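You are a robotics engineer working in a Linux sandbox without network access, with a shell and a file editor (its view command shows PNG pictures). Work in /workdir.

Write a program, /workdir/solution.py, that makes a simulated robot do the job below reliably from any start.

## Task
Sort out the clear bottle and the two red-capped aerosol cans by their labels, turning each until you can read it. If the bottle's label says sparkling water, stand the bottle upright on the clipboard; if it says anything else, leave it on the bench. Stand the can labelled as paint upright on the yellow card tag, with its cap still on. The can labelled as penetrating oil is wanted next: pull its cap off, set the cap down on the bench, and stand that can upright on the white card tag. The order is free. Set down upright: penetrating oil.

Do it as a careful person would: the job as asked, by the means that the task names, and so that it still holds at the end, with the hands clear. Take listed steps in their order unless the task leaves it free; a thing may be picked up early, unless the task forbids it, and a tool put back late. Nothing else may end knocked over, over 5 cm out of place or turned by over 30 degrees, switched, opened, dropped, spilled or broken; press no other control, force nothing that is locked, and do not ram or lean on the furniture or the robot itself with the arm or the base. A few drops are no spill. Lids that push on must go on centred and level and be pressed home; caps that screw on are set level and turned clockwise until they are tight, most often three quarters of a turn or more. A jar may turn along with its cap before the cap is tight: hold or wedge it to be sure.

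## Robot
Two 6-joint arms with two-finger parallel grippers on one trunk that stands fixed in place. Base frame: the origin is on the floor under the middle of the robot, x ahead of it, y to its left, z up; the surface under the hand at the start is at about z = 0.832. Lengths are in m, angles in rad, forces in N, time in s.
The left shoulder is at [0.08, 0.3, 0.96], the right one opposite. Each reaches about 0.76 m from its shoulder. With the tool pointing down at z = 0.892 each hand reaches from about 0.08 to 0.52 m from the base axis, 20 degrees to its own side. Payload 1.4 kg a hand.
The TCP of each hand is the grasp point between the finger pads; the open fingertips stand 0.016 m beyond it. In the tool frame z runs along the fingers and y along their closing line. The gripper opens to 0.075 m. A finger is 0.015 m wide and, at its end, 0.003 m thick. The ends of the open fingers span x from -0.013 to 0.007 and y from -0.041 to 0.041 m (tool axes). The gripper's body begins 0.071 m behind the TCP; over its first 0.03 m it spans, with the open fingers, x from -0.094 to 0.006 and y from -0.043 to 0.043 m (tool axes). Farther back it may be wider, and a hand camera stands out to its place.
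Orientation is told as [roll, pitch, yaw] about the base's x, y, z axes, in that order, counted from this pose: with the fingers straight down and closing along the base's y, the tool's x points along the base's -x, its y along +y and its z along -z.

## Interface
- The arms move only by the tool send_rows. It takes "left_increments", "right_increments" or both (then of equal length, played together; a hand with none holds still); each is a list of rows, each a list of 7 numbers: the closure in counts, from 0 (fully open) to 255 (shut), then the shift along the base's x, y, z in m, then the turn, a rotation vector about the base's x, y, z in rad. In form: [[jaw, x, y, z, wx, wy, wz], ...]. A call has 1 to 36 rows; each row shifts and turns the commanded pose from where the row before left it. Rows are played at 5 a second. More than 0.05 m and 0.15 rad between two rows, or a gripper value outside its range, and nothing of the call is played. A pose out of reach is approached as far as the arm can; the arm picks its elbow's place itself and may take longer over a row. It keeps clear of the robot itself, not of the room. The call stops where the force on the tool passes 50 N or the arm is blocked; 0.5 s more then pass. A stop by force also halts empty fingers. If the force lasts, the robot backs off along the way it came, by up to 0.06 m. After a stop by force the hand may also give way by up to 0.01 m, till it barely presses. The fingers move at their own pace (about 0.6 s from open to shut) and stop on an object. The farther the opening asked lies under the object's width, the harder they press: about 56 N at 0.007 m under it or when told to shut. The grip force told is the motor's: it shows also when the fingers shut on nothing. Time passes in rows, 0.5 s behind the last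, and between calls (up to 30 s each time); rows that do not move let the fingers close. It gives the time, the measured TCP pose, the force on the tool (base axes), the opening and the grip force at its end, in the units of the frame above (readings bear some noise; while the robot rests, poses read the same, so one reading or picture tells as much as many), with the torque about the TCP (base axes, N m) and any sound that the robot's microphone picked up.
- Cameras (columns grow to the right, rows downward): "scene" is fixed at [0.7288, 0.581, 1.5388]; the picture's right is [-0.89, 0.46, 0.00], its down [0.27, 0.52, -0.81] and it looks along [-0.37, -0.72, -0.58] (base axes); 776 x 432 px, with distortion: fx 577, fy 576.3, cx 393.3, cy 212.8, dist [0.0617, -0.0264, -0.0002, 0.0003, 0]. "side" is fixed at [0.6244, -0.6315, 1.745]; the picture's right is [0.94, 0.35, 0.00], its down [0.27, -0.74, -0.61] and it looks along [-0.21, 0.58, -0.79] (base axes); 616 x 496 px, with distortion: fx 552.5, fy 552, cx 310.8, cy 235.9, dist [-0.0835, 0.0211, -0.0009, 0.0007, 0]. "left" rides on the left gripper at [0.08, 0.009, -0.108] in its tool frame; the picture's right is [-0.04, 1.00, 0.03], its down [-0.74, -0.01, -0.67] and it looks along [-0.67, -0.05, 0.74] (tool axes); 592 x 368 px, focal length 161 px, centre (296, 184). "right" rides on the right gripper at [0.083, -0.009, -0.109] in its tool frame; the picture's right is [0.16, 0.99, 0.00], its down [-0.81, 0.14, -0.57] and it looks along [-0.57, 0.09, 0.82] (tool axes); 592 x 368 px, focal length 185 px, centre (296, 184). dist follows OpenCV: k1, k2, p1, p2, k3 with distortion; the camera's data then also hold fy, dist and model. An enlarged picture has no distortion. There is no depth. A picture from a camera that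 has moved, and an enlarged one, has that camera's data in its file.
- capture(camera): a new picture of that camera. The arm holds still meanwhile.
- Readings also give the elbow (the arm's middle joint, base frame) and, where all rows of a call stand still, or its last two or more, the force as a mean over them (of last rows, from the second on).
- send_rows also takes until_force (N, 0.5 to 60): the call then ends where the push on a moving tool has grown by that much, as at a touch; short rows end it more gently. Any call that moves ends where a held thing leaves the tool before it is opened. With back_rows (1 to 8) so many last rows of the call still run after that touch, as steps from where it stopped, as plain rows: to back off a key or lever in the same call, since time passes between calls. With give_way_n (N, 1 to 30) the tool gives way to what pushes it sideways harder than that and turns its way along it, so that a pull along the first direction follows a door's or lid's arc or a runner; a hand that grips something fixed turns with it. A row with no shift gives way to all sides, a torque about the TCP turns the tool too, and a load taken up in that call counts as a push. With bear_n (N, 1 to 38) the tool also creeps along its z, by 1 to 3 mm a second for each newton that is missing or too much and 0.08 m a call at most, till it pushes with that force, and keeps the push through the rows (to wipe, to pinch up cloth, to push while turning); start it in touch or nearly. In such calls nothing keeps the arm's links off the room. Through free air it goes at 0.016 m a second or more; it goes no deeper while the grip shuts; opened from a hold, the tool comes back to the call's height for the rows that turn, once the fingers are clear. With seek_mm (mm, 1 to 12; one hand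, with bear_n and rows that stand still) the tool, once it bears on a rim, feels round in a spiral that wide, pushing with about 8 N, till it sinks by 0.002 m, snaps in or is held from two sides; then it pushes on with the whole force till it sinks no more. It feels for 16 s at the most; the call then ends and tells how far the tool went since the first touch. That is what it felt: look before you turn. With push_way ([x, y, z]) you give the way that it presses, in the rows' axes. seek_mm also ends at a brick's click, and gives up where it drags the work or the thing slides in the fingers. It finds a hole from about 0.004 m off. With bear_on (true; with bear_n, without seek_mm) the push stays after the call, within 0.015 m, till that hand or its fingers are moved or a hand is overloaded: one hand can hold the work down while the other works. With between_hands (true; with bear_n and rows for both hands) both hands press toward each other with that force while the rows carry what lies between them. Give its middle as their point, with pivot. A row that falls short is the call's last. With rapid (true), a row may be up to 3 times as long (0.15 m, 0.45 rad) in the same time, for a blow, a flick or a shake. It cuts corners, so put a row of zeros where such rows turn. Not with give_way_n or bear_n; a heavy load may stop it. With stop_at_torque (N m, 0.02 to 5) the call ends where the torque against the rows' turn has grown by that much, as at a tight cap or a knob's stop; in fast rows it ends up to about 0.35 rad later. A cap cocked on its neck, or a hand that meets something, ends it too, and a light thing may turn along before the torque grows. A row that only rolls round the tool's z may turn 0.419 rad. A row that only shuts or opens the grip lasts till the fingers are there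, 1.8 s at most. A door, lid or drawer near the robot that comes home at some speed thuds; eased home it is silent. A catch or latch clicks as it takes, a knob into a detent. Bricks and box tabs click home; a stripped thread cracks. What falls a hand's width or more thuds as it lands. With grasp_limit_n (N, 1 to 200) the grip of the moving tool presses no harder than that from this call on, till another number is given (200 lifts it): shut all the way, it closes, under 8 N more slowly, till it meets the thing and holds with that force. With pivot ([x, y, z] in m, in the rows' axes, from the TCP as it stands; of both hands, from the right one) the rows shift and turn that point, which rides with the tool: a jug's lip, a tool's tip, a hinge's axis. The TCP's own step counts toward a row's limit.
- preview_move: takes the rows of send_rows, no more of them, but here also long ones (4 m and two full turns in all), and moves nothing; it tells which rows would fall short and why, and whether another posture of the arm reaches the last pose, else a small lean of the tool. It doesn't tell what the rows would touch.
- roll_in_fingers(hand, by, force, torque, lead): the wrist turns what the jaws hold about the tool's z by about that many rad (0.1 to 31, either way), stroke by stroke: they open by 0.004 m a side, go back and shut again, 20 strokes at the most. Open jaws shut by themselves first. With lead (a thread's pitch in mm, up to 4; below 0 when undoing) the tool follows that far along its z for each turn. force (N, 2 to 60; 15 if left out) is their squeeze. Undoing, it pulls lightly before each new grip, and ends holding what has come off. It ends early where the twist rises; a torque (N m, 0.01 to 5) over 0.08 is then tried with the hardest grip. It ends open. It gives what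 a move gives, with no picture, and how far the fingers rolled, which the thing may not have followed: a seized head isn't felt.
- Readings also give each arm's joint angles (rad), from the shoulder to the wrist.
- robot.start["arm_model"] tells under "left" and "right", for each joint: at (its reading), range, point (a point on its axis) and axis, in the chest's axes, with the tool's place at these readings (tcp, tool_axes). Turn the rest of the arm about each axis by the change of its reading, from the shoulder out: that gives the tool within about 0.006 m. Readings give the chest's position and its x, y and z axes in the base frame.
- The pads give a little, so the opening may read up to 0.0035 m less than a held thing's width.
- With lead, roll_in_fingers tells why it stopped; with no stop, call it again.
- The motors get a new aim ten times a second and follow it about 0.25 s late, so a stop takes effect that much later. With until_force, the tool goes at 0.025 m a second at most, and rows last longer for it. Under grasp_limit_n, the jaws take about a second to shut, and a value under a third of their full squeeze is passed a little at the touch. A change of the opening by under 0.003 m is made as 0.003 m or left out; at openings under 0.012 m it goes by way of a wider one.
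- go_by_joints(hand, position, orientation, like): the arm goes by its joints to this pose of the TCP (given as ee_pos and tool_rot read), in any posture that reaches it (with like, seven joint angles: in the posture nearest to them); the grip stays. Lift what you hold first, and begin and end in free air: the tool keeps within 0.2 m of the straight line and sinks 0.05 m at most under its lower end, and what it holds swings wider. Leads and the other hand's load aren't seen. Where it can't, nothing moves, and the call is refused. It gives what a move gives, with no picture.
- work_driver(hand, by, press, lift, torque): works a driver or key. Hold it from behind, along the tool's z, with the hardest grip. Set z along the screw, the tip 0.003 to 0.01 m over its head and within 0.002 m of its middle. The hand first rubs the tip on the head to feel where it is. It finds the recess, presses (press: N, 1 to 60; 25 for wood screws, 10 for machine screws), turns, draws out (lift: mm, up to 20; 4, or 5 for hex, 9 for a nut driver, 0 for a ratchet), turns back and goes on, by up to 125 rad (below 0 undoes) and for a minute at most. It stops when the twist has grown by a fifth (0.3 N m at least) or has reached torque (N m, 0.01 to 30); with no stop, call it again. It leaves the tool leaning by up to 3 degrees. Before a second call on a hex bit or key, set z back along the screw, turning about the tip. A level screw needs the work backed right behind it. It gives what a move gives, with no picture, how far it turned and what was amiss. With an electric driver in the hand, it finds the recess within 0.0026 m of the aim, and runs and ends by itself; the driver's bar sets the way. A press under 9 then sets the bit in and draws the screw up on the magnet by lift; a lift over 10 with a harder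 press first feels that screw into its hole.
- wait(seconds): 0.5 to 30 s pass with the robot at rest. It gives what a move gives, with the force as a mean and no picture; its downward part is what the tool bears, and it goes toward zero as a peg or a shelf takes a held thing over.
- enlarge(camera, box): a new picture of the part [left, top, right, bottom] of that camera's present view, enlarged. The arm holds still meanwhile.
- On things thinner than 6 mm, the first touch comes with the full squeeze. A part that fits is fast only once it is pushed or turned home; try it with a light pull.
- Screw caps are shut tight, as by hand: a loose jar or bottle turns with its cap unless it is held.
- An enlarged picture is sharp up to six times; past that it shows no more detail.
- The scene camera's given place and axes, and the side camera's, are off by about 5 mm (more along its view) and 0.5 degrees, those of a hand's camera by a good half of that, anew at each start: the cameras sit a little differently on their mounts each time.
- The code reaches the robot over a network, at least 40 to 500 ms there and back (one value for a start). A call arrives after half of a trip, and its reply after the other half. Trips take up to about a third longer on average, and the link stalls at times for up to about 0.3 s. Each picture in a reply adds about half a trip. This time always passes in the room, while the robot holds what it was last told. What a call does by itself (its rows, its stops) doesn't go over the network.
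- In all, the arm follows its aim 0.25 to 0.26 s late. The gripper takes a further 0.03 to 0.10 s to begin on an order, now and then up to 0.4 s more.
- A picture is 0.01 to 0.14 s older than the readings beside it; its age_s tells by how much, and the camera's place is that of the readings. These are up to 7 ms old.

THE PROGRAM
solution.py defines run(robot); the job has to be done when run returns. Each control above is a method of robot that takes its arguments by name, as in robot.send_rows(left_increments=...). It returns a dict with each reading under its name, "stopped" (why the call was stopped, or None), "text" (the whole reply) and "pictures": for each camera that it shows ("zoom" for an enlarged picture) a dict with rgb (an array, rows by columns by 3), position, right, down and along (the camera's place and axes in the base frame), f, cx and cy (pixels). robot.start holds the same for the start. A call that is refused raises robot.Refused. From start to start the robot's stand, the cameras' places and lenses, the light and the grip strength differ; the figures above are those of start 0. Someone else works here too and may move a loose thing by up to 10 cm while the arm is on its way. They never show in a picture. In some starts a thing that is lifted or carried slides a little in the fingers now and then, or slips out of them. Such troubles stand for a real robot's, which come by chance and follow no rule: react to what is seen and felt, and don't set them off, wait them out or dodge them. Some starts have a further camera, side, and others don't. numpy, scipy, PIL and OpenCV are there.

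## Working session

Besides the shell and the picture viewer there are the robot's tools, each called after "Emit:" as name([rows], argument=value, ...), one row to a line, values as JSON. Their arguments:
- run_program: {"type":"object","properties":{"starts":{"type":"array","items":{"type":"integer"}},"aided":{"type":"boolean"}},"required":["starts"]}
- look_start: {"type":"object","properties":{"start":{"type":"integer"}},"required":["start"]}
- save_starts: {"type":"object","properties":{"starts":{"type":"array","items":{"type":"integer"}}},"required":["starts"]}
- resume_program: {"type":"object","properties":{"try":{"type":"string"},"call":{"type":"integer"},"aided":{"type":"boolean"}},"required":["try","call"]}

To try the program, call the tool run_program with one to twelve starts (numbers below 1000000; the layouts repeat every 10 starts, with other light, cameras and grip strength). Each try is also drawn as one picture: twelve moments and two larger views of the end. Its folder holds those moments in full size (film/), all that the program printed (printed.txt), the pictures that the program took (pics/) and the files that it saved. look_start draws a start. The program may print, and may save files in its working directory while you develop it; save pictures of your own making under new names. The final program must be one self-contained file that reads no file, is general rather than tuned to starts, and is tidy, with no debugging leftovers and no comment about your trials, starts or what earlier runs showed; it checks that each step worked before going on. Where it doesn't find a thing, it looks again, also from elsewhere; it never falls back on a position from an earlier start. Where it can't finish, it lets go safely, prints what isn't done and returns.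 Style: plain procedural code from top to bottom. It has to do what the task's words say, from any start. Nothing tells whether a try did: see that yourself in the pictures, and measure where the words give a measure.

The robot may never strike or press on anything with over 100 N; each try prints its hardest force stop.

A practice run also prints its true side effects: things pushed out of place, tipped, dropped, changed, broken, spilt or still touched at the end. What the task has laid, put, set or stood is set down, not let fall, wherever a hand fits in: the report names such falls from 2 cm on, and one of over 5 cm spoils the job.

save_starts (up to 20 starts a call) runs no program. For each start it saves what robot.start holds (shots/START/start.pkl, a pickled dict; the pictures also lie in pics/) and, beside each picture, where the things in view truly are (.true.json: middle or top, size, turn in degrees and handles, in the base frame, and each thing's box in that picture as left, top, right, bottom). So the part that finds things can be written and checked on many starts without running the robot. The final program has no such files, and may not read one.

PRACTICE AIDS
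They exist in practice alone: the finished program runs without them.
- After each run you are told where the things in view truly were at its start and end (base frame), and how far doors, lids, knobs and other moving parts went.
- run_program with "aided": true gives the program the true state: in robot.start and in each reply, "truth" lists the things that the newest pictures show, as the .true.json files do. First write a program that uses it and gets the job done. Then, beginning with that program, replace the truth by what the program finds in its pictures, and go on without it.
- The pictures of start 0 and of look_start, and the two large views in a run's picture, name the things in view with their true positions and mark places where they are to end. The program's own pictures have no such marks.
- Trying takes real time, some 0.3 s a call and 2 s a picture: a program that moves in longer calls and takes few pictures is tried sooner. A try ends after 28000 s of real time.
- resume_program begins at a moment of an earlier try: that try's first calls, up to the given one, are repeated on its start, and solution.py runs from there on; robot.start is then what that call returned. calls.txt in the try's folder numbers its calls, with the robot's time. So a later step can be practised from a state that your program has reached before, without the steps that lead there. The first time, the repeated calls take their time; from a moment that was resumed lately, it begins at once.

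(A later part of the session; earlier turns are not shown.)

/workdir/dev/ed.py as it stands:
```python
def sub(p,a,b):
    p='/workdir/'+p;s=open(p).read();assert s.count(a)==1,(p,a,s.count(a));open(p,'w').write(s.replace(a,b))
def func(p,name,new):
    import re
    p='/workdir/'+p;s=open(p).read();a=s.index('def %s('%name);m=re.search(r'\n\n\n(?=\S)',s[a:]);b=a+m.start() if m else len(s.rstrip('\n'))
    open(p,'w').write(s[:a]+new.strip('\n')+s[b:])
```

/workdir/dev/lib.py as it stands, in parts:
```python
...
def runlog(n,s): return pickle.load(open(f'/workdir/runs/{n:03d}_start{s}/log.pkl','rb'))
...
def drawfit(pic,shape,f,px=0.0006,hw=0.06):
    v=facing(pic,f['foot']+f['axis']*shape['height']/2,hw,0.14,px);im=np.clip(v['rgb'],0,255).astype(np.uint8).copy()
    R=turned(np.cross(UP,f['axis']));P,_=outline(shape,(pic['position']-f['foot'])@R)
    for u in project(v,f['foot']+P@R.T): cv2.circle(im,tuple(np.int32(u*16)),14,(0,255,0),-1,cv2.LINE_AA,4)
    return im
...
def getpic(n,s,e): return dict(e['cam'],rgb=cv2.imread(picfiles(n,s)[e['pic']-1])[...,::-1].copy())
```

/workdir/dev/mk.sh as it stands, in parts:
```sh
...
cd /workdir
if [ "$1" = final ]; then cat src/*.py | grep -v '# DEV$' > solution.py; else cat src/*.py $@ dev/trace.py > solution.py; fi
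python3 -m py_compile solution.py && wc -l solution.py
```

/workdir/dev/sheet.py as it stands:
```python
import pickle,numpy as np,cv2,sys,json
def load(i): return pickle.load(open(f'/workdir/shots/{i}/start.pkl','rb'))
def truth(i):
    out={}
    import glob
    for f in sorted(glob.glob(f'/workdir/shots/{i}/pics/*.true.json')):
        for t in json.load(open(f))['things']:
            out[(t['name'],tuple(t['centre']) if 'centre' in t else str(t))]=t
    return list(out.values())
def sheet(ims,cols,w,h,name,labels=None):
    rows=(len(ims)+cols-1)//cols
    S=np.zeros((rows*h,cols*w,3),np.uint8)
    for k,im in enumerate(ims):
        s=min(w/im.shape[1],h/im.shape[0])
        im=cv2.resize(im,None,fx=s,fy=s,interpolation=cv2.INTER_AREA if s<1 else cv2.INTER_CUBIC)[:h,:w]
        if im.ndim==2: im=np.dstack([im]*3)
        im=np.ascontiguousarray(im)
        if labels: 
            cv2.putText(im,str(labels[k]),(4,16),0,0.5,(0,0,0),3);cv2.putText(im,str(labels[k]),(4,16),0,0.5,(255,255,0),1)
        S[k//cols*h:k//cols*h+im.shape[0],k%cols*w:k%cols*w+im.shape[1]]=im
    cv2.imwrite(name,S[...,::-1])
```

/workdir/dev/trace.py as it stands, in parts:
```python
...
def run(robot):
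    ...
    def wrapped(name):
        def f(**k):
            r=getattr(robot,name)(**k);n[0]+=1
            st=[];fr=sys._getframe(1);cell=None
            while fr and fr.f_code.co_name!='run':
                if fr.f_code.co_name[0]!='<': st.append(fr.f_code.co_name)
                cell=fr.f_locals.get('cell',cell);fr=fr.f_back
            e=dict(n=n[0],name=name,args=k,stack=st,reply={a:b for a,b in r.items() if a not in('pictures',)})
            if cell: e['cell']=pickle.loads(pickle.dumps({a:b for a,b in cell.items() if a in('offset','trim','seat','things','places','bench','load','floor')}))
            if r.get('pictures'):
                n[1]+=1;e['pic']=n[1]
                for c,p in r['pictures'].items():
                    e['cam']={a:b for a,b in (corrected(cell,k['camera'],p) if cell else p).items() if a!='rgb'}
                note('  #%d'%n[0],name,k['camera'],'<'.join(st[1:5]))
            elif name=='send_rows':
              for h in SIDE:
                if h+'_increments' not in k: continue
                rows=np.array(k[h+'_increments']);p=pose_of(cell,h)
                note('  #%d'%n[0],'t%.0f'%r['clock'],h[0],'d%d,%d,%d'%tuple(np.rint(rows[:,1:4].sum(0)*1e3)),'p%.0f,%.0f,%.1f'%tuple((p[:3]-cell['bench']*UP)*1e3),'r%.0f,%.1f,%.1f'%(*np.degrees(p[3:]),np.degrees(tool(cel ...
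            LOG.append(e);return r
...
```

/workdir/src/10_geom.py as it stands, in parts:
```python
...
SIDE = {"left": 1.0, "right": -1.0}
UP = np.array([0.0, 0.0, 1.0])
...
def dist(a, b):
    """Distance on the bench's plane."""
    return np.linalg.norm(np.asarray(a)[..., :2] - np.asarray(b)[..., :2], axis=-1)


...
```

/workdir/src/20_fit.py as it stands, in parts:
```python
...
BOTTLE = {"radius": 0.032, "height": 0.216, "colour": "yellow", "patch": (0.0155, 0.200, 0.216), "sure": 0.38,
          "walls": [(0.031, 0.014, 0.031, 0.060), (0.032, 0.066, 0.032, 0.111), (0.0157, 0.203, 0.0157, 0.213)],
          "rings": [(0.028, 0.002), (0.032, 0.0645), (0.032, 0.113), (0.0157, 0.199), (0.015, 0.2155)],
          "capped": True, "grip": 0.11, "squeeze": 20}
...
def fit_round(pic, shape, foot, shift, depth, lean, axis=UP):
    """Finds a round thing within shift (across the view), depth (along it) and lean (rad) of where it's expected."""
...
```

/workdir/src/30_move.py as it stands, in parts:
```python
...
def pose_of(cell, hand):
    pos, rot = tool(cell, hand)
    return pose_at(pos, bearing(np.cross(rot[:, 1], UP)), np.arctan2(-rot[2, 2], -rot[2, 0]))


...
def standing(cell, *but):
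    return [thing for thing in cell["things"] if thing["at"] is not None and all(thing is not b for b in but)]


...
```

Emit:
run_program(starts=[51,54], aided=true)

```text
start 51: the program ran to its end; ended at 625 s after 471 calls; force stops 1, the hardest at 53 N; side effects: tag was pushed out of place; picture: runs/008_start51/film.png
truly, at the start (base frame, m): water bottle middle [0.426, -0.074, 0.943], turned -16.0 degrees; clipboard middle [0.477, -0.328, 0.846], turned 96.0 degrees; spray can middle [0.49, 0.081, 0.926], turned 170.0 degrees; bundle tag middle [0.603, -0.07, 0.837], turned 90.0 degrees; penetrating oil can middle [0.487, 0.26, 0.918], turned -11.0 degrees; bundle tag middle [0.373, 0.061, 0.837], turned 90.0 degrees; lid middle [0.487, 0.26, 0.99], turned -11.0 degrees; thin straight rod middle [0.562, 0.333, 0.84], turned -2.0 degrees; thin straight rod inner bend middle [0.559, 0.236, 0.84], turned to 0.0 degrees (shut 0.0, open 50.0); thin straight rod middle bend middle [0.558, 0.224, 0.84], turned to 0.0 degrees (shut 0.0, open 50.0); thin straight rod outer bend middle [0.558, 0.212, 0.84], turned to 0.0 degrees (shut 0.0, open 50.0); lid middle [0.426, -0.074, 1.047], turned -16.0 degrees; rusty thin straight rod middle [0.597, 0.341, 0.84], turned 0.0 degrees; rusty thin straight rod inner bend middle [0.597, 0.244, 0.84], turned to -0.0 degrees (shut 0.0, open 50.0); rusty thin straight rod middle bend middle [0.597, 0.232, 0.84], turned to -0.0 degrees (shut 0.0, open 50.0); rusty thin straight rod outer bend middle [0.597, 0.22, 0.84], turned to -0.0 degrees (shut 0.0, open 50.0)
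truly, at the end (base frame, m): water bottle middle [0.426, -0.074, 0.943], turned -16.0 degrees; clipboard middle [0.477, -0.328, 0.846], turned 96.0 degrees; spray can middle [0.606, -0.072, 0.927], turned 145.0 degrees; bundle tag middle [0.603, -0.07, 0.837], turned 90.0 degrees; penetrating oil can middle [0.306, -0.024, 0.919], turned -32.0 degrees; bundle tag middle [0.314, -0.026, 0.837], turned 92.0 degrees; lid middle [0.426, -0.074, 1.047], turned -16.0 degrees; lid middle [0.306, -0.024, 0.992], turned -38.0 degrees; lid middle [0.606, -0.072, 1.011], turned 145.0 degrees; thin straight rod inner bend middle [0.559, 0.236, 0.84], turned to 0.0 degrees (shut 0.0, open 50.0); thin straight rod middle bend middle [0.558, 0.224, 0.84], turned to 0.0 degrees (shut 0.0, open 50.0); thin straight rod outer bend middle [0.558, 0.212, 0.84], turned to 0.0 degrees (shut 0.0, open 50.0); thin straight rod middle [0.562, 0.333, 0.84], turned -2.0 degrees; thin straight rod leg middle [0.554, 0.115, 0.84], turned to 0.0 degrees (shut 0.0, open 50.0)
truly, parts that move: thin straight rod inner bend turns from 0 (shut) to 50 (open) degrees: 0 at the start, 0 to 0 on the way, 0 at the end; thin straight rod middle bend turns from 0 (shut) to 50 (open) degrees: 0 at the start, 0 to 0 on the way, 0 at the end; thin straight rod outer bend turns from 0 (shut) to 50 (open) degrees: 0 at the start, 0 to 0 on the way, 0 at the end; rusty thin straight rod inner bend turns from 0 (shut) to 50 (open) degrees: -0 at the start, -0 to -0 on the way, -0 at the end; rusty thin straight rod middle bend turns from 0 (shut) to 50 (open) degrees: -0 at the start, -0 to -0 on the way, -0 at the end; rusty thin straight rod outer bend turns from 0 (shut) to 50 (open) degrees: -0 at the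 start, -0 to -0 on the way, -0 at the end; thin straight rod leg turns from 0 (shut) to 50 (open) degrees: 0 at the start, 0 to 0 on the way, 0 at the end; thin straight rod leg turns from 0 (shut) to 50 (open) degrees: 0 at the start, 0 to 0 on the way, 0 at the end
Trouble: the bottle isn't before the hand
Trouble: the bottle isn't before the hand
Trouble: the bottle isn't before the hand
Trouble: the bottle isn't before the hand
Trouble: the bottle isn't before the hand
Trouble: the bottle isn't before the hand
Trouble: stopped in row 5 (left hand): the arm was blocked; the commanded pose is now the measured one
Trouble: stopped in row 5 (left hand): the held thing left the tool; the commanded pose is now the measured on
Trouble in letting go: stopped in row 4 (left hand): the force on the tool passed its limit at 53 N (the readi
Trouble: there is no room to pull the cap off and set it down
Trouble: there is no room to pull the cap off and set it down
Trouble: there is no room to pull the cap off and set it down
Trouble: there is no room to pull the cap off and set it down
Not done: the oil can's cap isn't off.
Trouble: white tag has moved
Trouble: the bottle isn't before the hand
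Trouble: white tag has moved
Trouble: white tag has moved
Trouble: white tag has moved
Trouble: the bottle isn't before the hand
Not done: not every container is seen standing in its place.

start 54: the program ran to its end; ended at 680 s after 523 calls; force stops 0; side effects: none; picture: runs/008_start54/film.png
truly, at the start (base frame, m): water bottle middle [0.52, 0.322, 0.934], turned 9.0 degrees; clipboard middle [0.544, -0.244, 0.836], turned 77.0 degrees; spray can middle [0.525, 0.16, 0.917], turned 172.0 degrees; bundle tag middle [0.662, -0.002, 0.828], turned 94.0 degrees; penetrating oil can middle [0.5, -0.053, 0.908], turned -2.0 degrees; bundle tag middle [0.424, 0.114, 0.828], turned 94.0 degrees; lid middle [0.52, 0.322, 1.037], turned 9.0 degrees; thin straight rod outer bend middle [0.571, 0.35, 0.83], turned to 0.0 degrees (shut 0.0, open 50.0); thin straight rod middle bend middle [0.569, 0.362, 0.83], turned to -0.0 degrees (shut 0.0, open 50.0); thin straight rod inner bend middle [0.568, 0.374, 0.83], turned to -0.0 degrees (shut 0.0, open 50.0); lid middle [0.5, -0.053, 0.98], turned -2.0 degrees; lid middle [0.525, 0.16, 1.0], turned 172.0 degrees; thin straight rod leg middle [0.585, 0.254, 0.83], turned to 0.0 degrees (shut 0.0, open 50.0); rusty thin straight rod middle bend middle [0.604, 0.328, 0.83], turned to -0.0 degrees (shut 0.0, open 50.0); rusty thin straight rod inner bend middle [0.602, 0.34, 0.83], turned to -0.0 degrees (shut 0.0, open 50.0); rusty thin straight rod outer bend middle [0.605, 0.316, 0.83], turned to -0.0 degrees (shut 0.0, open 50.0)
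truly, at the end (base frame, m): water bottle middle [0.527, -0.254, 0.938], turned 63.0 degrees; clipboard middle [0.544, -0.244, 0.836], turned 77.0 degrees; spray can middle [0.657, -0.003, 0.918], turned 143.0 degrees; bundle tag middle [0.662, -0.002, 0.828], turned 94.0 degrees; penetrating oil can middle [0.426, 0.108, 0.909], turned -5.0 degrees; bundle tag middle [0.43, 0.117, 0.828], turned 92.0 degrees; lid middle [0.426, 0.108, 0.981], turned -5.0 degrees; lid middle [0.527, -0.254, 1.041], turned 63.0 degrees; thin straight rod outer bend middle [0.571, 0.35, 0.83], turned to 0.0 degrees (shut 0.0, open 50.0); thin straight rod middle bend middle [0.569, 0.362, 0.83], turned to -0.0 degrees (shut 0.0, open 50.0); thin straight rod leg middle [0.585, 0.254, 0.83], turned to 0.0 degrees (shut 0.0, open 50.0); thin straight rod inner bend middle [0.568, 0.374, 0.83], turned to -0.0 degrees (shut 0.0, open 50.0)
truly, parts that move: thin straight rod outer bend turns from 0 (shut) to 50 (open) degrees: 0 at the start, 0 to 0 on the way, 0 at the end; thin straight rod middle bend turns from 0 (shut) to 50 (open) degrees: -0 at the start, -0 to -0 on the way, -0 at the end; thin straight rod inner bend turns from 0 (shut) to 50 (open) degrees: -0 at the start, -0 to -0 on the way, -0 at the end; thin straight rod leg turns from 0 (shut) to 50 (open) degrees: 0 at the start, 0 to 0 on the way, 0 at the end; rusty thin straight rod middle bend turns from 0 (shut) to 50 (open) degrees: -0 at the start, -0 to -0 on the way, -0 at the end; rusty thin straight rod inner bend turns from 0 (shut) to 50 (open) degrees: -0 at the start, -0 to -0 on the way, -0 at the end; rusty thin straight rod outer bend turns from 0 (shut) to 50 (open) degrees: -0 at the start, -0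 to -0 on the way, -0 at the end; rusty thin straight rod leg turns from 0 (shut) to 50 (open) degrees: -0 at the start, -0 to -0 on the way, -0 at the end
Trouble: the bottle isn't before the hand
Trouble: white tag has moved
Trouble: white tag has moved
Trouble: white tag has moved
Trouble: white tag has moved
Trouble: white tag has moved
Trouble: white tag has moved
Trouble: white tag has moved
Trouble: white tag has moved
Not done: the oil can's cap isn't off.
Trouble: white tag has moved
Trouble: white tag has moved
Trouble: white tag has moved
Trouble: white tag has moved
Trouble: white tag has moved
Trouble: white tag has moved
Not done: not every container is seen standing in its place.
```

```bash
cd /workdir; f=runs/008_start51/trace.txt; grep -E "^(seat|words|vantage|cpu)" $f | awk '{printf "%s; ", $0} END{print ""}' | sed "s/words//g; s/'//g" | cut -c1-900; awk '/^carry/{c++} c==1||c==2' $f | grep -E "^carry| t[0-9]+ |fit (left|right)|Trouble|survey" | cut -c1-170 | head -48
```

```text
seat [-0.0019 -0.0016 -0.001 ] 0.34874090490680426; seat [-0.0014  0.0019  0.0032] 0.3680079612747296;  one can scene (paint,) [0.49];  one can scene (penetra, oil) [0.5, 0.61];  one can side (paint,) [0.66];  one can side (penetra, oil) [0.56, 0.77];  one can left (paint,) [0.64];  one can left (penetra, oil) [0.61, 0.72];  one can right (paint,) [0.6];  one can right (penetra, oil) [0.62, 0.67]; vantage -89.88679635193004;  one can right (paint,) [0.54];  one can right (penetra, oil) [0.54, 0.66]; vantage 112.010298903761;  one can left (paint,) [0.86];  one can left (penetra, oil) [0.63, 0.78];  the other can scene (paint,) [0.67];  the other can scene (penetra, oil) [0.61, 0.85];  the other can side (paint,) [0.61];  the other can side (penetra, oil) [0.6, 0.67];  the other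 can left (paint,) [0.65];  the other can left (penetra, oil) [0.58, 0.89];  the other can right (paint,) [0.69]
carry one can left 3 [[485.0, 88.0, -30.0], [599.0, -69.0, -60.0]]
  #53 t81 l d149,-135,48 p262,266,279.0 r-16,55.1,-2.5 L0.0 F-1,2,-1 g75.0 travel<grasp   
  #58 t87 l d4,-5,-201 p407,135,328.5 r-29,15.9,-0.7 L0.0 F-0,0,4 g75.0 grasp<carry   
fit left [(0.198, np.float64(0.53), 0.62, 0.84)] [ 13.  -9. -16.] [2.2 1.3]
  #64 t92 l d42,-17,-23 p395,132,140.1 r-31,14.1,2.3 L0.0 F-4,1,1 g75.0 grasp<carry   
fit left [(0.198, np.float64(0.6), 0.7, 1.0)] [ 0. -1.  2.] [ 0.5 -0.1]
  #66 t94 l d25,-15,8 p432,119,109.9 r-30,16.4,0.7 L0.0 F-3,2,0 g75.0 grasp<carry   
fit left [(0.198, np.float64(0.6), 0.51, 0.84)] [-5. -0.  5.] [ 1.8 -0.8]
  #68 t96 l d26,-19,-6 p461,106,123.5 r-30,14.6,-0.4 L0.0 F-4,3,-0 g75.0 grasp<carry   
  #69 t98 l d0,0,0 p486,87,119.0 r-30,15.0,-0.1 L0.0 F-3,2,-1 g64.3 set_jaws<grasp   
  #70 t100 l d8,-4,23 p487,87,119.2 r-30,15.1,-0.2 L2.4 F-3,2,-0 g64.3 bear<lift   
  #71 t101 l d2,-1,8 p488,87,119.9 r-30,15.1,-0.2 L3.2 F-4,3,-2 g64.3 bear<lift   
  #72 t102 l d2,-1,8 p488,86,120.1 r-30,15.1,-0.2 L4.0 F-2,1,-2 g64.3 bear<lift   
  #73 t103 l d2,-1,8 p489,86,120.5 r-30,15.1,-0.2 L4.8 F-0,-1,-2 g64.3 bear<lift   
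  #74 t104 l d-3,3,21 p490,85,123.4 r-30,14.2,-0.2 L4.8 F-3,1,-7 g64.3 settle<lift   
  #75 t107 l d107,-157,13 p487,88,139.2 r-30,15.1,-0.1 L4.8 F-11,7,-5 g64.3 carry<stand_in_places   
  #76 t109 l d2,-2,-34 p599,-68,160.1 r-60,14.8,1.0 L4.8 F1,0,-2 g64.3 settle<carry   
  #77 t110 l d0,0,-6 p599,-70,131.5 r-60,15.8,0.3 L4.8 F0,-1,-1 g64.3 settle<set_down   
  #78 t112 l d-9,7,-56 p601,-71,127.3 r-60,15.1,0.4 L0.0 F-4,2,3 g64.3 bear<set_down   
  #79 t113 l d-2,1,-8 p601,-73,125.5 r-60,15.2,0.1 L-0.7 F-3,2,3 g64.3 bear<set_down   
  #80 t114 l d1,-1,6 p602,-73,124.9 r-60,15.0,-0.2 L-0.2 F-0,0,4 g64.3 bear<set_down   
  #81 t116 l d0,0,0 p602,-73,125.1 r-60,15.0,-0.3 L-0.2 F0,0,1 g75.0 set_jaws<let_go   
  #82 t119 l d-40,71,12 p601,-73,113.2 r-60,16.3,-1.2 L0.0 F5,-3,-1 g75.0 let_go<carry   
  #83 t121 l d0,0,215 p557,-2,104.0 r-60,18.7,-1.2 L0.0 F-10,3,-6 g75.0 travel<park   
  #84 t124 l d-316,270,-40 p556,-0,330.2 r-60,17.3,1.1 L0.0 F0,-2,3 g75.0 travel<park   
  #85 capture scene survey<stand_in_places<attempt
  #86 enlarge scene measure<find_standing<scan<survey
  #87 enlarge scene measure<find_standing<scan<survey
  #88 enlarge scene measure<find_standing<scan<survey
survey {'clipboard': [0.477, -0.329], 'one can': [0.604, -0.067], 'the bottle': [0.42, -0.071], 'the other can': [0.482, 0.27], 'white tag': [0.366, 0.066], 'yellow tag':
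carry the bottle right 6 [[420.0, -71.0, 50.0], [460.0, -280.0, -20.0], [477.0, -329.0, -40.0]]
  #89 t133 r d137,127,45 p229,-263,282.0 r15,51.8,-2.2 L0.0 F1,0,3 g75.0 travel<grasp   
  #94 t139 r d4,2,-208 p362,-138,328.3 r49,16.1,0.2 L0.0 F-1,0,3 g75.0 grasp<carry   
fit right [(0.216, np.float64(0.36), 0.92, 1.0)] [23. -1.  2.] [-4.   2.1]
Trouble: the bottle isn't before the hand
  #100 t143 r d-1,-1,10 p367,-136,122.2 r50,15.6,0.2 L0.0 F-0,1,-3 g75.0 let_go<attempt   
  #101 t146 r d0,0,203 p365,-138,121.7 r50,16.3,0.5 L0.0 F-3,-2,-7 g75.0 travel<park   
  #102 t148 r d-125,-132,-39 p365,-138,329.1 r50,15.5,-0.3 L0.0 F0,1,0 g75.0 travel<park   
  #103 capture scene survey<stand_in_places<attempt
  #104 enlarge scene measure<find_standing<scan<survey
  #105 enlarge scene measure<find_standing<scan<survey
  #106 enlarge scene measure<find_standing<scan<survey
survey {'clipboard': [0.477, -0.329], 'one can': [0.604, -0.067], 'the bottle': [0.42, -0.071], 'the other can': [0.482, 0.27], 'white tag': [0.366, 0.066], 'yellow tag':
```

```bash
cd /workdir; f=runs/008_start51/trace.txt; awk '/^uncap/{c++} c==1||c==2' $f | grep -E "^uncap| t[0-9]+ |fit (left|right)|Trouble" | grep -v park | cut -c1-150 | head -64
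```

```text
uncap right 15 [  80. -100.] 12 [ 0.4816  0.2703  0.8561 -0.5236  0.8   ]
  #289 t395 r d42,161,42 p240,-268,291.0 r15,51.9,-0.2 L0.0 F0,-1,0 g75.0 travel<grasp   
  #294 t400 r d1,2,-226 p281,-109,333.3 r79,12.6,-0.2 L0.0 F-4,1,0 g75.0 grasp<uncap   
fit right [(0.175, np.float64(0.46), 0.63, 1.0)] [25.  4.  6.] [-4.4 -0. ]
  #300 t405 r d21,32,-8 p266,-110,104.5 r80,13.3,4.3 L0.0 F-1,-2,1 g75.0 grasp<uncap   
fit right [(0.175, np.float64(0.49), 0.63, 1.0)] [0. 0. 1.] [0.1 0.7]
  #302 t407 r d7,24,3 p284,-80,94.2 r80,12.8,0.3 L0.0 F-3,-2,2 g75.0 grasp<uncap   
fit right [(0.175, np.float64(0.47), 0.41, 1.0)] [ 0. -0.  1.] [-0.1  0.7]
  #304 t409 r d7,36,0 p290,-58,96.5 r80,12.9,0.5 L0.0 F-3,-2,2 g75.0 grasp<uncap   
  #305 t411 r d0,0,0 p298,-22,97.1 r80,12.8,-0.4 L0.0 F-2,-2,1 g64.0 set_jaws<grasp   
  #306 t415 l d57,-200,-23 p254,260,285.8 r-12,53.4,-3.5 L0.0 F-3,1,-2 g75.0 travel<grasp   
  #311 t419 l d-2,-2,-99 p313,62,263.6 r-99,46.1,0.2 L0.0 F3,-0,2 g75.0 grasp<uncap   
fit left [(0.175, np.float64(0.51), 0.57, 1.0)] [1. 4. 0.] [ 4.8 -0.2]
  #317 t424 l d10,-27,-11 p297,57,166.4 r-100,47.0,4.5 L0.0 F-4,1,-2 g75.0 grasp<uncap   
fit left [(0.175, np.float64(0.54), 0.57, 1.0)] [-1. -1.  1.] [-0.1 -0.8]
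  #319 t426 l d-2,-26,1 p304,34,154.5 r-101,45.5,0.4 L0.0 F-3,3,-2 g75.0 grasp<uncap   
fit left [(0.175, np.float64(0.5), 0.39, 0.93)] [ 0. -4.  4.] [0.2 2.4]
  #321 t428 l d-3,-31,0 p299,5,155.4 r-100,45.4,-0.6 L0.0 F-4,7,-1 g75.0 grasp<uncap   
  #322 t430 l d0,0,0 p297,-17,155.9 r-99,46.7,-0.5 L0.0 F-2,6,1 g65.4 set_jaws<grasp   
  #323 t431 l d1,-3,6 p297,-17,155.8 r-99,46.9,-0.5 L1.5 F1,3,1 g65.4 bear<pull_apart   
  #323 t431 r d-3,-3,-9 p299,-21,97.3 r80,12.5,-0.5 L-1.5 F1,-3,-1 g64.0 bear<pull_apart   
  #324 t433 l d1,-3,6 p297,-18,156.5 r-99,47.0,-0.5 L3.0 F-3,5,-3 g65.4 bear<pull_apart   
  #324 t433 r d-4,-3,-9 p299,-21,97.2 r80,12.4,-0.4 L-3.0 F0,-2,3 g64.0 bear<pull_apart   
  #325 t434 l d1,-3,6 p297,-18,156.6 r-99,47.0,-0.6 L4.5 F0,5,-1 g65.3 bear<pull_apart  pop 
  #325 t434 r d-4,-3,-9 p299,-21,96.9 r80,12.4,-0.2 L-4.5 F2,-2,4 g64.0 bear<pull_apart  pop 
  #326 t435 l d1,-3,6 p298,-19,158.8 r-99,46.7,-0.6 L6.0 F-2,6,-4 g65.3 bear<pull_apart   
  #326 t435 r d-4,-3,-9 p299,-21,96.5 r80,12.6,-0.2 L-6.0 F1,-3,6 g64.0 bear<pull_apart   
  #327 t437 l d1,-3,6 p298,-19,159.3 r-99,46.7,-0.6 L7.5 F0,2,-2 g65.3 bear<pull_apart   
  #327 t437 r d-4,-3,-9 p299,-21,96.0 r79,12.6,-0.2 L-7.5 F1,0,6 g64.0 bear<pull_apart   
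  #328 t439 l d-3,10,47 p298,-25,167.1 r-99,44.9,-0.4 L7.5 F2,0,1 g32.0 pull_apart<uncap stopped in row 5 (left hand): the held thing left the tool; t
Trouble: stopped in row 5 (left hand): the held thing left the tool; the commanded pose is now the measured one
  #329 t442 l d1,-2,-67 p305,-31,227.1 r-100,43.3,4.6 L7.5 F-0,-1,7 g0.0 settle<set_down   
  #330 t443 l d-5,13,-31 p311,-45,189.2 r-101,39.2,3.4 L7.5 F1,-3,13 g0.0 settle<set_down   
  #331 t445 l d-7,20,-26 p312,-51,182.9 r-101,38.0,3.3 L7.5 F-0,-5,17 g0.0 settle<set_down   
  #332 t447 l d-4,14,-38 p314,-52,179.2 r-101,37.7,3.5 L0.0 F-5,1,23 g0.0 bear<set_down   
  #333 t448 l d-1,1,-3 p318,-55,171.0 r-99,38.1,1.1 L-0.7 F-5,0,24 g0.0 bear<set_down   
  #334 t450 l d0,-1,2 p318,-56,170.8 r-99,37.5,0.3 L-0.2 F-4,1,24 g0.0 bear<set_down   
  #335 t456 l d0,0,0 p318,-56,170.9 r-99,37.4,0.4 L-0.2 F-3,-1,24 g21.4 set_jaws<let_go   
  #336 t458 l d9,55,11 p319,-57,171.8 r-99,37.0,0.1 L0.0 F-6,-26,20 g23.8 let_go<attempt   
Trouble in letting go: stopped in row 4 (left hand): the force on the tool passed its limit at 53 N (the readings are from after the stop) (hand on th
  #339 t463 r d-1,-1,-21 p291,15,125.6 r83,8.6,0.9 L-7.5 F-2,-2,7 g61.8 settle<set_down   
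  #340 t465 r d3,-9,-23 p286,22,127.4 r86,5.8,-2.1 L-7.5 F-3,-3,12 g61.8 settle<set_down   
  #341 t466 r d1,-10,-22 p287,23,126.9 r85,4.8,-2.6 L-7.5 F-7,-3,15 g61.8 settle<set_down   
  #342 t469 r d16,13,49 p289,23,125.1 r85,5.1,-2.5 L0.0 F-3,-1,6 g61.8 bear<set_down   
  #343 t470 r d-1,-1,-5 p290,23,127.6 r84,4.2,-3.5 L-0.7 F-4,-1,7 g61.8 bear<set_down   
  #344 t471 r d1,1,3 p290,23,127.4 r84,4.2,-3.5 L-0.2 F-4,-1,7 g61.8 bear<set_down   
  #345 t473 r d0,0,0 p290,23,127.6 r84,4.0,-3.7 L-0.2 F-1,0,2 g74.9 set_jaws<let_go   
  #346 t475 r d-12,-69,11 p305,14,110.3 r80,7.2,-4.7 L0.0 F2,4,-4 g74.7 let_go<attempt   
uncap left 14 [-90.  90.] 500 None
Trouble: there is no room to pull the cap off and set it down
```

```bash
cd /workdir/dev; python3 - <<'E'
from ed import *
sub('dev/trace.py',"rows=np.array(k[h+'_increments']);p=pose_of(cell,h)","cell['reply']=r;rows=np.array(k[h+'_increments']);p=pose_of(cell,h)")
E
cat > tl.py <<'E'
# tl.py run start [from to]: truth timeline / detailed moves
from lib import *
n,s=int(sys.argv[1]),int(sys.argv[2]);L=runlog(n,s)
AB={'spray can':'P','penetrating oil can':'O','water bottle':'B','clipboard':'C'}
def named(T):
    out={}
    for t in T or []:
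        if t['name'] in AB: out[AB[t['name']]]=t
        elif t['name']=='bundle tag': out['W' if t['centre'][0]<0.52 else 'Y']=t
        elif t['name']=='lid' and 0.04<t['size'][2]<0.049 and t['size'][0]>.05: out['cap']=t
    return out
def fmt(t,b): return '%d,%d,%d t%d y%d'%(t['centre'][0]*1e3,t['centre'][1]*1e3,round((t['foot_top_z'][0]-b)*1e3),t['tilt'],t['yaw'])
if __name__=='__main__':
  b=[named(e['reply'].get('truth'))['P']['foot_top_z'][0] for e in L if 'P' in named(e['reply'].get('truth'))][:1];b=b[0] if b else 0
  if len(sys.argv)>3:
    last={}
    for e in L:
        if int(sys.argv[3])<=e['n']<=int(sys.argv[4]) and e['name']=='send_rows':
            r=e['reply'];cell=dict(e['cell'],reply=r);N=named(r.get('truth'))
            for h in SIDE:
                if h+'_increments' in e['args']:
                    p=pose_of(cell,h);rows=np.array(e['args'][h+'_increments'])
                    tr=[(k,fmt(t,b)) for k,t in N.items() if dist(t['centre'],p)<.1];tr=[k+' '+v for k,v in tr if last.get(k)!=v and not last.update({k:v})]
                    print(e['n'],h[0],[x for x in e['stack'] if x not in('play','move')][0][:7],'d%d,%d,%d'%tuple(np.rint(rows[:,1:4].sum(0)*1e3)),'p%.0f,%.0f,%.0f'%tuple((p[:3]-cell['bench']*UP)*1e3),'r%.0f,%.0f'%tuple(np.degrees(p[3:])),'L%.1f'%cell['load'][h],'F%d,%d,%d'%tuple(np.rint(r[h+'_contact_force'])),'g%.0f'%(r[h+'_finger_gap']*1e3),'|',*tr,r.get('heard') or '',(r['stopped'] or '')[25:60])
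  else:
    last={};print('bench err %.0f'%((L[5]['cell']['bench']-b)*1e3))
    for e in L:
        if any(v is not None for v in e['cell']['floor'].values()): continue
        for k,t in named(e['reply'].get('truth')).items():
            if k in last and (dist(t['centre'],last[k]['centre'])>.004 or abs(t['tilt']-last[k]['tilt'])>2): print(e['n'],'t%d'%e['reply'].get('clock',0),k,fmt(last[k],b),'->',fmt(t,b),'<'.join([x for x in e['stack'] if x not in('play','move')][:3]));last[k]=t
            last.setdefault(k,t)
E
python3 tl.py 8 51; echo; python3 tl.py 8 54; grep -n -B3 "blocked" ../runs/008_start51/trace.txt | cut -c1-150 | head; python3 tl.py 8 51 304 329
```

```text
bench err -6
82 t118 P 490,81,0 t0 y170 -> 606,-72,1 t0 y145 let_go<carry<stand_in_places
247 t335 O 487,260,0 t0 y-11 -> 414,21,0 t0 y-60 let_go<attempt
247 t335 W 373,61,0 t0 y90 -> 313,-26,0 t0 y92 let_go<attempt
247 t335 cap 487,260,130 t0 y-11 -> 414,21,130 t0 y-48 let_go<attempt
282 t383 O 414,21,0 t0 y-60 -> 307,-29,1 t0 y-70 let_go<carry<open_oil_can
282 t383 cap 414,21,130 t0 y-48 -> 307,-29,131 t0 y-58 let_go<carry<open_oil_can
346 t474 O 307,-29,1 t0 y-70 -> 306,-24,1 t0 y-32 let_go<attempt
346 t474 cap 307,-29,131 t0 y-58 -> 306,-24,132 t0 y-38 let_go<attempt

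bench err 4
70 t86 P 525,160,0 t0 y172 -> 657,-3,1 t0 y143 let_go<carry<stand_in_places
128 t164 B 520,322,0 t0 y9 -> 518,163,0 t0 y10 let_go<carry<stand_in_places
167 t221 B 518,163,0 t0 y10 -> 527,-254,4 t0 y63 let_go<carry<stand_in_places
204 t268 O 500,-53,0 t0 y-2 -> 413,115,1 t0 y-2 let_go<carry<stand_in_places
204 t268 cap 500,-53,130 t0 y-2 -> 413,115,131 t0 y-2 let_go<carry<stand_in_places
245 t326 O 413,115,1 t0 y-2 -> 452,-283,4 t0 y-43 let_go<carry<stand_in_places
245 t326 cap 413,115,131 t0 y-2 -> 452,-283,134 t0 y-43 let_go<carry<stand_in_places
284 t381 O 452,-283,4 t0 y-43 -> 424,103,1 t0 y-4 let_go<carry<stand_in_places
284 t381 cap 452,-283,134 t0 y-43 -> 424,103,131 t0 y-4 let_go<carry<stand_in_places
324 t428 W 424,114,0 t0 y94 -> 428,113,0 t0 y92 set_jaws<grasp<carry
342 t458 O 424,103,1 t0 y-4 -> 454,-282,4 t0 y-45 let_go<carry<stand_in_places
342 t458 cap 424,103,131 t0 y-4 -> 454,-282,134 t0 y-45 let_go<carry<stand_in_places
381 t511 O 454,-282,4 t0 y-45 -> 426,108,1 t0 y-5 let_go<carry<stand_in_places
381 t511 W 428,113,0 t0 y92 -> 430,117,0 t0 y92 let_go<carry<stand_in_places
381 t511 cap 454,-282,134 t0 y-45 -> 426,108,131 t0 y-5 let_go<carry<stand_in_places
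584-  #233 t315 l d0,0,-22 p377,54,131.6 r-71,10.7,0.8 L4.0 F-7,4,26 g64.3 settle<set_down   
585-  #234 t316 l d-8,7,-19 p385,47,128.6 r-71,8.0,1.2 L4.0 F-8,3,30 g64.3 settle<set_down   
586-  #235 t318 l d-10,10,-19 p388,44,128.1 r-71,7.4,1.8 L4.0 F-9,3,36 g64.3 settle<set_down   
587:  #236 t320 l d-7,4,-27 p389,42,127.6 r-71,7.0,2.0 L0.0 F-3,1,1 g64.2 bear<set_down stopped in row 5 (left hand): the arm was blocked; the command
588:Trouble: stopped in row 5 (left hand): the arm was blocked; the commanded pose is now the measured one
304 r grasp d7,36,0 p298,-22,97 r80,13 L0.0 F-3,-2,2 g75 | O 307,-29,1 t0 y-70 W 313,-26,0 t0 y92 cap 307,-29,131 t0 y-58  
305 r set_jaw d0,0,0 p300,-21,97 r80,13 L0.0 F-2,-2,1 g64 | O 309,-29,1 t0 y-70 cap 309,-29,131 t0 y-58  
306 l travel d57,-200,-23 p313,62,264 r-99,46 L0.0 F-3,1,-2 g75 |  
311 l grasp d-2,-2,-99 p312,60,167 r-100,46 L0.0 F3,0,2 g75 | W 313,-25,0 t0 y92  
317 l grasp d10,-27,-11 p304,31,154 r-101,46 L0.0 F-4,1,-2 g75 |  
319 l grasp d-2,-26,1 p300,7,155 r-100,45 L0.0 F-3,3,-2 g75 |  
321 l grasp d-3,-31,0 p297,-17,156 r-99,47 L0.0 F-4,7,-1 g75 |  
322 l set_jaw d0,0,0 p297,-17,156 r-99,47 L0.0 F-2,6,1 g65 | O 308,-29,1 t0 y-70 cap 308,-29,131 t0 y-58  
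323 l bear d1,-3,6 p297,-18,156 r-99,47 L1.5 F1,3,1 g65 | cap 308,-30,131 t0 y-58  
323 r bear d-3,-3,-9 p299,-21,97 r80,12 L-1.5 F1,-3,-1 g64 |  
324 l bear d1,-3,6 p297,-18,157 r-99,47 L3.0 F-3,5,-3 g65 |  
324 r bear d-4,-3,-9 p299,-21,97 r80,12 L-3.0 F0,-2,3 g64 |  
325 l bear d1,-3,6 p298,-19,159 r-99,47 L4.5 F0,5,-1 g65 | W 313,-26,0 t0 y92 cap 308,-31,133 t1 y-58 pop 
325 r bear d-4,-3,-9 p299,-21,97 r80,13 L-4.5 F2,-2,4 g64 | pop 
326 l bear d1,-3,6 p298,-19,159 r-99,47 L6.0 F-2,6,-4 g65 | O 308,-30,1 t0 y-70  
326 r bear d-4,-3,-9 p299,-21,96 r79,13 L-6.0 F1,-3,6 g64 |  
327 l bear d1,-3,6 p298,-25,167 r-99,45 L7.5 F0,2,-2 g65 | O 309,-30,1 t0 y-70 cap 308,-36,141 t1 y-58  
327 r bear d-4,-3,-9 p300,-22,96 r79,13 L-7.5 F1,0,6 g64 |  
328 l pull_ap d-3,10,47 p305,-31,227 r-100,43 L7.5 F2,0,1 g32 | cap 309,-18,123 t13 y-71  nd): the held thing left the tool; 
329 l settle d1,-2,-67 p311,-45,189 r-101,39 L7.5 F0,-1,7 g0 | cap 312,-24,129 t7 y-70  
```

```bash
cd /workdir/dev; python3 tl.py 8 51 212 247
```

```text
216 l grasp d42,-34,-21 p428,296,99 r-30,16 L0.0 F-4,1,1 g75 | O 487,260,0 t0 y-11 cap 487,260,130 t0 y-11  
218 l grasp d25,-10,5 p456,286,106 r-30,15 L0.0 F1,1,2 g75 |  
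220 l grasp d27,-17,-2 p482,270,103 r-30,16 L0.0 F-4,0,0 g75 |  
221 l set_jaw d0,0,0 p483,270,105 r-30,16 L0.0 F-4,1,0 g64 | O 488,260,0 t0 y-11 cap 488,260,130 t0 y-11  
222 l bear d8,0,18 p483,270,105 r-30,15 L2.4 F-4,0,-2 g64 |  
223 l bear d2,0,6 p485,270,108 r-30,15 L3.2 F-4,-1,-2 g64 | O 490,260,2 t0 y-11 cap 489,260,132 t0 y-11  
224 l bear d2,0,6 p488,271,112 r-30,14 L4.0 F-5,0,-4 g64 | O 493,260,6 t1 y-11 cap 491,260,136 t1 y-11  
225 l settle d-5,0,18 p488,270,138 r-30,13 L4.0 F0,0,-4 g64 | O 491,260,0 t0 y-10 cap 491,260,130 t0 y-10  
226 l settle d-4,0,-9 p489,270,138 r-30,14 L4.0 F-1,0,-2 g64 | O 491,260,0 t1 y-10 cap 492,260,130 t1 y-10  
227 l settle d-5,1,-9 p488,270,138 r-30,14 L4.0 F5,0,0 g64 | O 490,259,0 t1 y-10 cap 491,260,130 t1 y-10  
228 l carry d-132,-175,-17 p371,93,142 r-69,15 L4.0 F2,2,4 g64 | O 384,86,0 t5 y-49 W 333,4,0 t0 y90 cap 379,82,129 t5 y-49  
229 l carry d-5,-28,-12 p367,63,140 r-71,14 L4.0 F-2,4,6 g64 | O 375,54,0 t1 y-51 cap 375,53,130 t1 y-51  
230 l settle d0,2,-28 p373,56,139 r-72,11 L4.0 F-2,4,14 g64 | O 380,46,0 t0 y-52 cap 380,46,130 t0 y-52  
231 l settle d-5,9,-27 p373,55,136 r-71,11 L4.0 F-1,5,18 g64 | O 380,45,0 t0 y-52 cap 380,45,130 t0 y-51  
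232 l settle d-5,10,-24 p377,54,132 r-71,11 L4.0 F-6,4,22 g64 | O 383,43,0 t0 y-53 cap 383,43,130 t0 y-51  
233 l settle d0,0,-22 p385,47,129 r-71,8 L4.0 F-7,4,26 g64 | O 392,37,0 t1 y-54 cap 391,36,130 t1 y-51  
234 l settle d-8,7,-19 p388,44,128 r-71,7 L4.0 F-8,3,30 g64 | O 394,34,-1 t2 y-55 cap 393,32,129 t2 y-51  
235 l settle d-10,10,-19 p389,42,128 r-71,7 L4.0 F-9,3,36 g64 | O 395,33,-1 t2 y-56 cap 394,31,129 t2 y-51  
236 l bear d-7,4,-27 p399,32,137 r-73,3 L0.0 F-3,1,1 g64 | O 405,24,-1 t2 y-59 cap 403,24,129 t2 y-52  nd): the arm was blocked; the comma
237 l settle d0,0,-26 p405,27,141 r-73,1 L0.0 F-3,1,10 g64 | O 410,21,-1 t2 y-59 cap 407,21,129 t2 y-52  
238 l settle d-6,4,-30 p405,25,140 r-74,-1 L0.0 F-4,1,14 g64 | O 409,20,0 t2 y-59 cap 407,18,129 t3 y-51  
239 l settle d-6,7,-29 p407,23,138 r-74,-1 L0.0 F-7,4,21 g64 | B 426,-74,0 t0 y-16 O 410,19,0 t2 y-59 cap 408,17,130 t2 y-51  
240 l bear d0,0,0 p407,23,138 r-74,-1 L0.0 F-7,2,20 g64 | O 410,19,0 t2 y-60  
241 l bear d-1,1,-5 p407,23,136 r-74,-1 L-0.7 F-6,2,21 g64 | O 411,18,-1 t2 y-60  
242 l bear d-1,1,-5 p408,23,135 r-74,-1 L-1.4 F-7,2,20 g64 | cap 409,16,130 t2 y-51  
243 l bear d-1,1,-5 p408,22,133 r-74,-1 L-2.1 F-6,2,20 g64 | O 412,18,-1 t2 y-61 cap 410,16,130 t2 y-51  
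244 l bear d-1,1,-5 p409,22,133 r-74,-1 L-2.8 F-6,2,23 g64 | O 413,17,-1 t2 y-62 cap 411,15,129 t2 y-51  
245 l bear d1,0,3 p409,22,133 r-74,-1 L-2.3 F-6,2,20 g64 | cap 411,15,130 t2 y-51  
246 l set_jaw d0,0,0 p407,30,93 r-72,5 L-2.3 F-3,0,16 g75 | O 416,20,0 t0 y-62 cap 416,20,130 t0 y-50  
247 l let_go d-19,70,25 p383,105,86 r-73,8 L0.0 F5,-6,5 g75 | O 414,21,0 t0 y-60 cap 414,21,130 t0 y-48  
```

```bash
cd /workdir; f=runs/008_start54/trace.txt; grep -E "^(carry|uncap|survey|Trouble|flat white)" $f | sed -E "s/'clipboard.*'the other can'/O/; s/'yellow tag.*//" | cut -c1-120 | head -60
```

```text
flat white tag [0.42  0.127] score 1.15 edges 0.79 least 30.0 shown 1.00
flat white tag [ 0.441 -0.24 ] score 0.30 edges 0.43 least 15.5 shown 0.92
flat white tag [0.424 0.111] score 0.91 edges 0.83 least 21.8 shown 0.75
flat white tag [0.424 0.104] score 1.16 edges 0.76 least 29.0 shown 1.00
flat white tag [ 0.643 -0.33 ] score 0.32 edges 0.35 least 11.9 shown 0.70
flat white tag [0.42  0.118] score 1.17 edges 0.76 least 28.4 shown 1.00
survey {O: [0.499, -0.036], 'white tag': [0.42, 0.127], 
flat white tag [0.421 0.114] score 1.15 edges 0.78 least 29.7 shown 1.00
flat white tag [ 0.442 -0.252] score 0.28 edges 0.43 least 15.2 shown 0.92
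survey {O: [0.5, -0.049], 'white tag': [0.421, 0.114], 
carry one can left 4 [[524.0, 162.0, -20.0], [658.0, 1.0, -50.0]]
flat white tag [0.421 0.117] score 0.70 edges 0.61 least 19.6 shown 1.00
flat white tag [ 0.442 -0.252] score 0.28 edges 0.41 least 15.3 shown 0.92
flat white tag [0.423 0.113] score 0.41 edges 0.49 least 17.2 shown 1.00
flat white tag [ 0.442 -0.252] score 0.28 edges 0.42 least 15.4 shown 0.92
flat white tag [0.421 0.114] score 1.15 edges 0.78 least 29.7 shown 1.00
flat white tag [ 0.442 -0.252] score 0.28 edges 0.42 least 15.3 shown 0.92
survey {O: [0.5, -0.049], 'white tag': [0.421, 0.114], 
carry the bottle left 86 [[518.0, 323.0, 20.0], [524.0, 162.0, 20.0]]
flat white tag [0.421 0.114] score 0.61 edges 0.61 least 22.3 shown 1.00
flat white tag [ 0.442 -0.252] score 0.30 edges 0.42 least 15.4 shown 0.92
flat white tag [0.418 0.172] score 0.22 edges 0.42 least 9.7 shown 1.00
flat white tag [0.421 0.114] score 0.69 edges 0.60 least 16.3 shown 1.00
flat white tag [ 0.442 -0.252] score 0.29 edges 0.42 least 14.9 shown 0.92
Trouble: the bottle isn't before the hand
flat white tag [0.421 0.114] score 1.16 edges 0.78 least 29.7 shown 1.00
flat white tag [ 0.442 -0.252] score 0.28 edges 0.41 least 15.5 shown 0.92
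survey {O: [0.5, -0.049], 'white tag': [0.421, 0.114], 
carry the bottle left 86 [[518.0, 323.0, 20.0], [524.0, 162.0, 20.0]]
flat white tag [0.421 0.114] score 0.62 edges 0.60 least 20.4 shown 1.00
flat white tag [ 0.442 -0.252] score 0.29 edges 0.43 least 15.3 shown 0.92
flat white tag [0.421 0.118] score 0.66 edges 0.57 least 15.0 shown 1.00
flat white tag [ 0.442 -0.252] score 0.29 edges 0.41 least 15.3 shown 0.92
flat white tag [0.421 0.114] score 1.15 edges 0.78 least 29.7 shown 1.00
flat white tag [ 0.442 -0.252] score 0.29 edges 0.42 least 15.3 shown 0.92
survey {O: [0.5, -0.049], 'white tag': [0.421, 0.114], 
carry the bottle right 44 [[517.0, 166.0, 30.0], [380.0, 0.0, 30.0], [440.0, -100.0, 30.0], [540.0, -220.0, 40.0], [550.
flat white tag [0.421 0.114] score 1.15 edges 0.79 least 30.0 shown 1.00
flat white tag [ 0.487 -0.263] score 0.44 edges 0.53 least 15.0 shown 0.78
flat white tag [0.421 0.114] score 0.92 edges 0.69 least 29.9 shown 1.00
flat white tag [ 0.443 -0.253] score 0.28 edges 0.35 least 15.6 shown 0.91
flat white tag [0.421 0.114] score 1.16 edges 0.78 least 29.8 shown 1.00
flat white tag [ 0.469 -0.259] score 0.53 edges 0.39 least 9.5 shown 0.56
flat white tag [ 0.609 -0.316] score 0.39 edges 0.48 least 15.8 shown 0.72
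survey {O: [0.5, -0.049], 'white tag': [0.421, 0.114], 
carry the other can left 3 [[500.0, -49.0, -60.0], [421.0, 114.0, -60.0]]
flat white tag [0.421 0.114] score 1.16 edges 0.79 least 29.9 shown 1.00
flat white tag [ 0.608 -0.316] score 0.39 edges 0.48 least 15.8 shown 0.72
flat white tag [ 0.635 -0.2  ] score 0.20 edges 0.40 least 16.1 shown 0.94
flat white tag [0.423 0.114] score 0.97 edges 0.57 least 27.7 shown 1.00
flat white tag [ 0.469 -0.26 ] score 0.52 edges 0.40 least 10.2 shown 0.56
flat white tag [ 0.608 -0.316] score 0.39 edges 0.48 least 15.8 shown 0.72
flat white tag [ 0.462 -0.283] score 0.48 edges 0.51 least 12.1 shown 0.70
flat white tag [ 0.609 -0.316] score 0.39 edges 0.48 least 15.8 shown 0.72
flat white tag [ 0.49  -0.166] score 0.30 edges 0.42 least 14.3 shown 0.98
survey {O: [0.413, 0.117], 'white tag': [0.462, -0.283], 
carry the other can right 61 [[413.0, 117.0, 70.0], [380.0, -80.0, 70.0], [320.0, -140.0, 70.0], [320.0, -280.0, 40.0], 
flat white tag [ 0.462 -0.283] score 0.46 edges 0.50 least 11.6 shown 0.70
flat white tag [ 0.608 -0.316] score 0.39 edges 0.48 least 15.8 shown 0.72
flat white tag [ 0.49  -0.166] score 0.30 edges 0.41 least 13.6 shown 0.98
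```

```bash
cd /workdir/dev; python3 - <<'E'
from lib import *
ims=[];lab=[]
for n,s in((8,51),(8,54)):
    L=runlog(n,s);k=0
    for e in L:
        if e['name']=='enlarge' and e['stack'][2]=='grasp':
            h=e['args']['camera'];cell=dict(e['cell'],reply=e['reply']);p=pose_of(cell,h);th=min(standing(cell),key=lambda t:dist(t['at'],p))
            if th['name']=='the bottle' and k<(1 if s==51 else 7):
                k+=1;pic=getpic(n,s,e);first=dist(th['at'],p)>.07
                f=fit_round(pic,BOTTLE,th['at'],*((.04,.04,.13) if first else (.012,.008,.03)));ims.append(drawfit(pic,BOTTLE,f));lab.append('%d %d %.2f'%(s,e['n'],f['score']))
sheet(ims,8,200,467,'../view/a.png',lab)
E
```

```text
Traceback (most recent call last):
  File "<stdin>", line 7, in <module>
  File "/workdir/src/30_move.py", line 27, in pose_of
    pos, rot = tool(cell, hand)
               ~~~~^^^^^^^^^^^^
  File "/workdir/src/30_move.py", line 22, in tool
    pos, rot = reading(cell, hand)
               ~~~~~~~^^^^^^^^^^^^
  File "/workdir/src/30_move.py", line 16, in reading
    return (np.array(reply[hand + "_ee_pos"]),
                     ~~~~~^^^^^^^^^^^^^^^^^^
KeyError: 'left_ee_pos'
```

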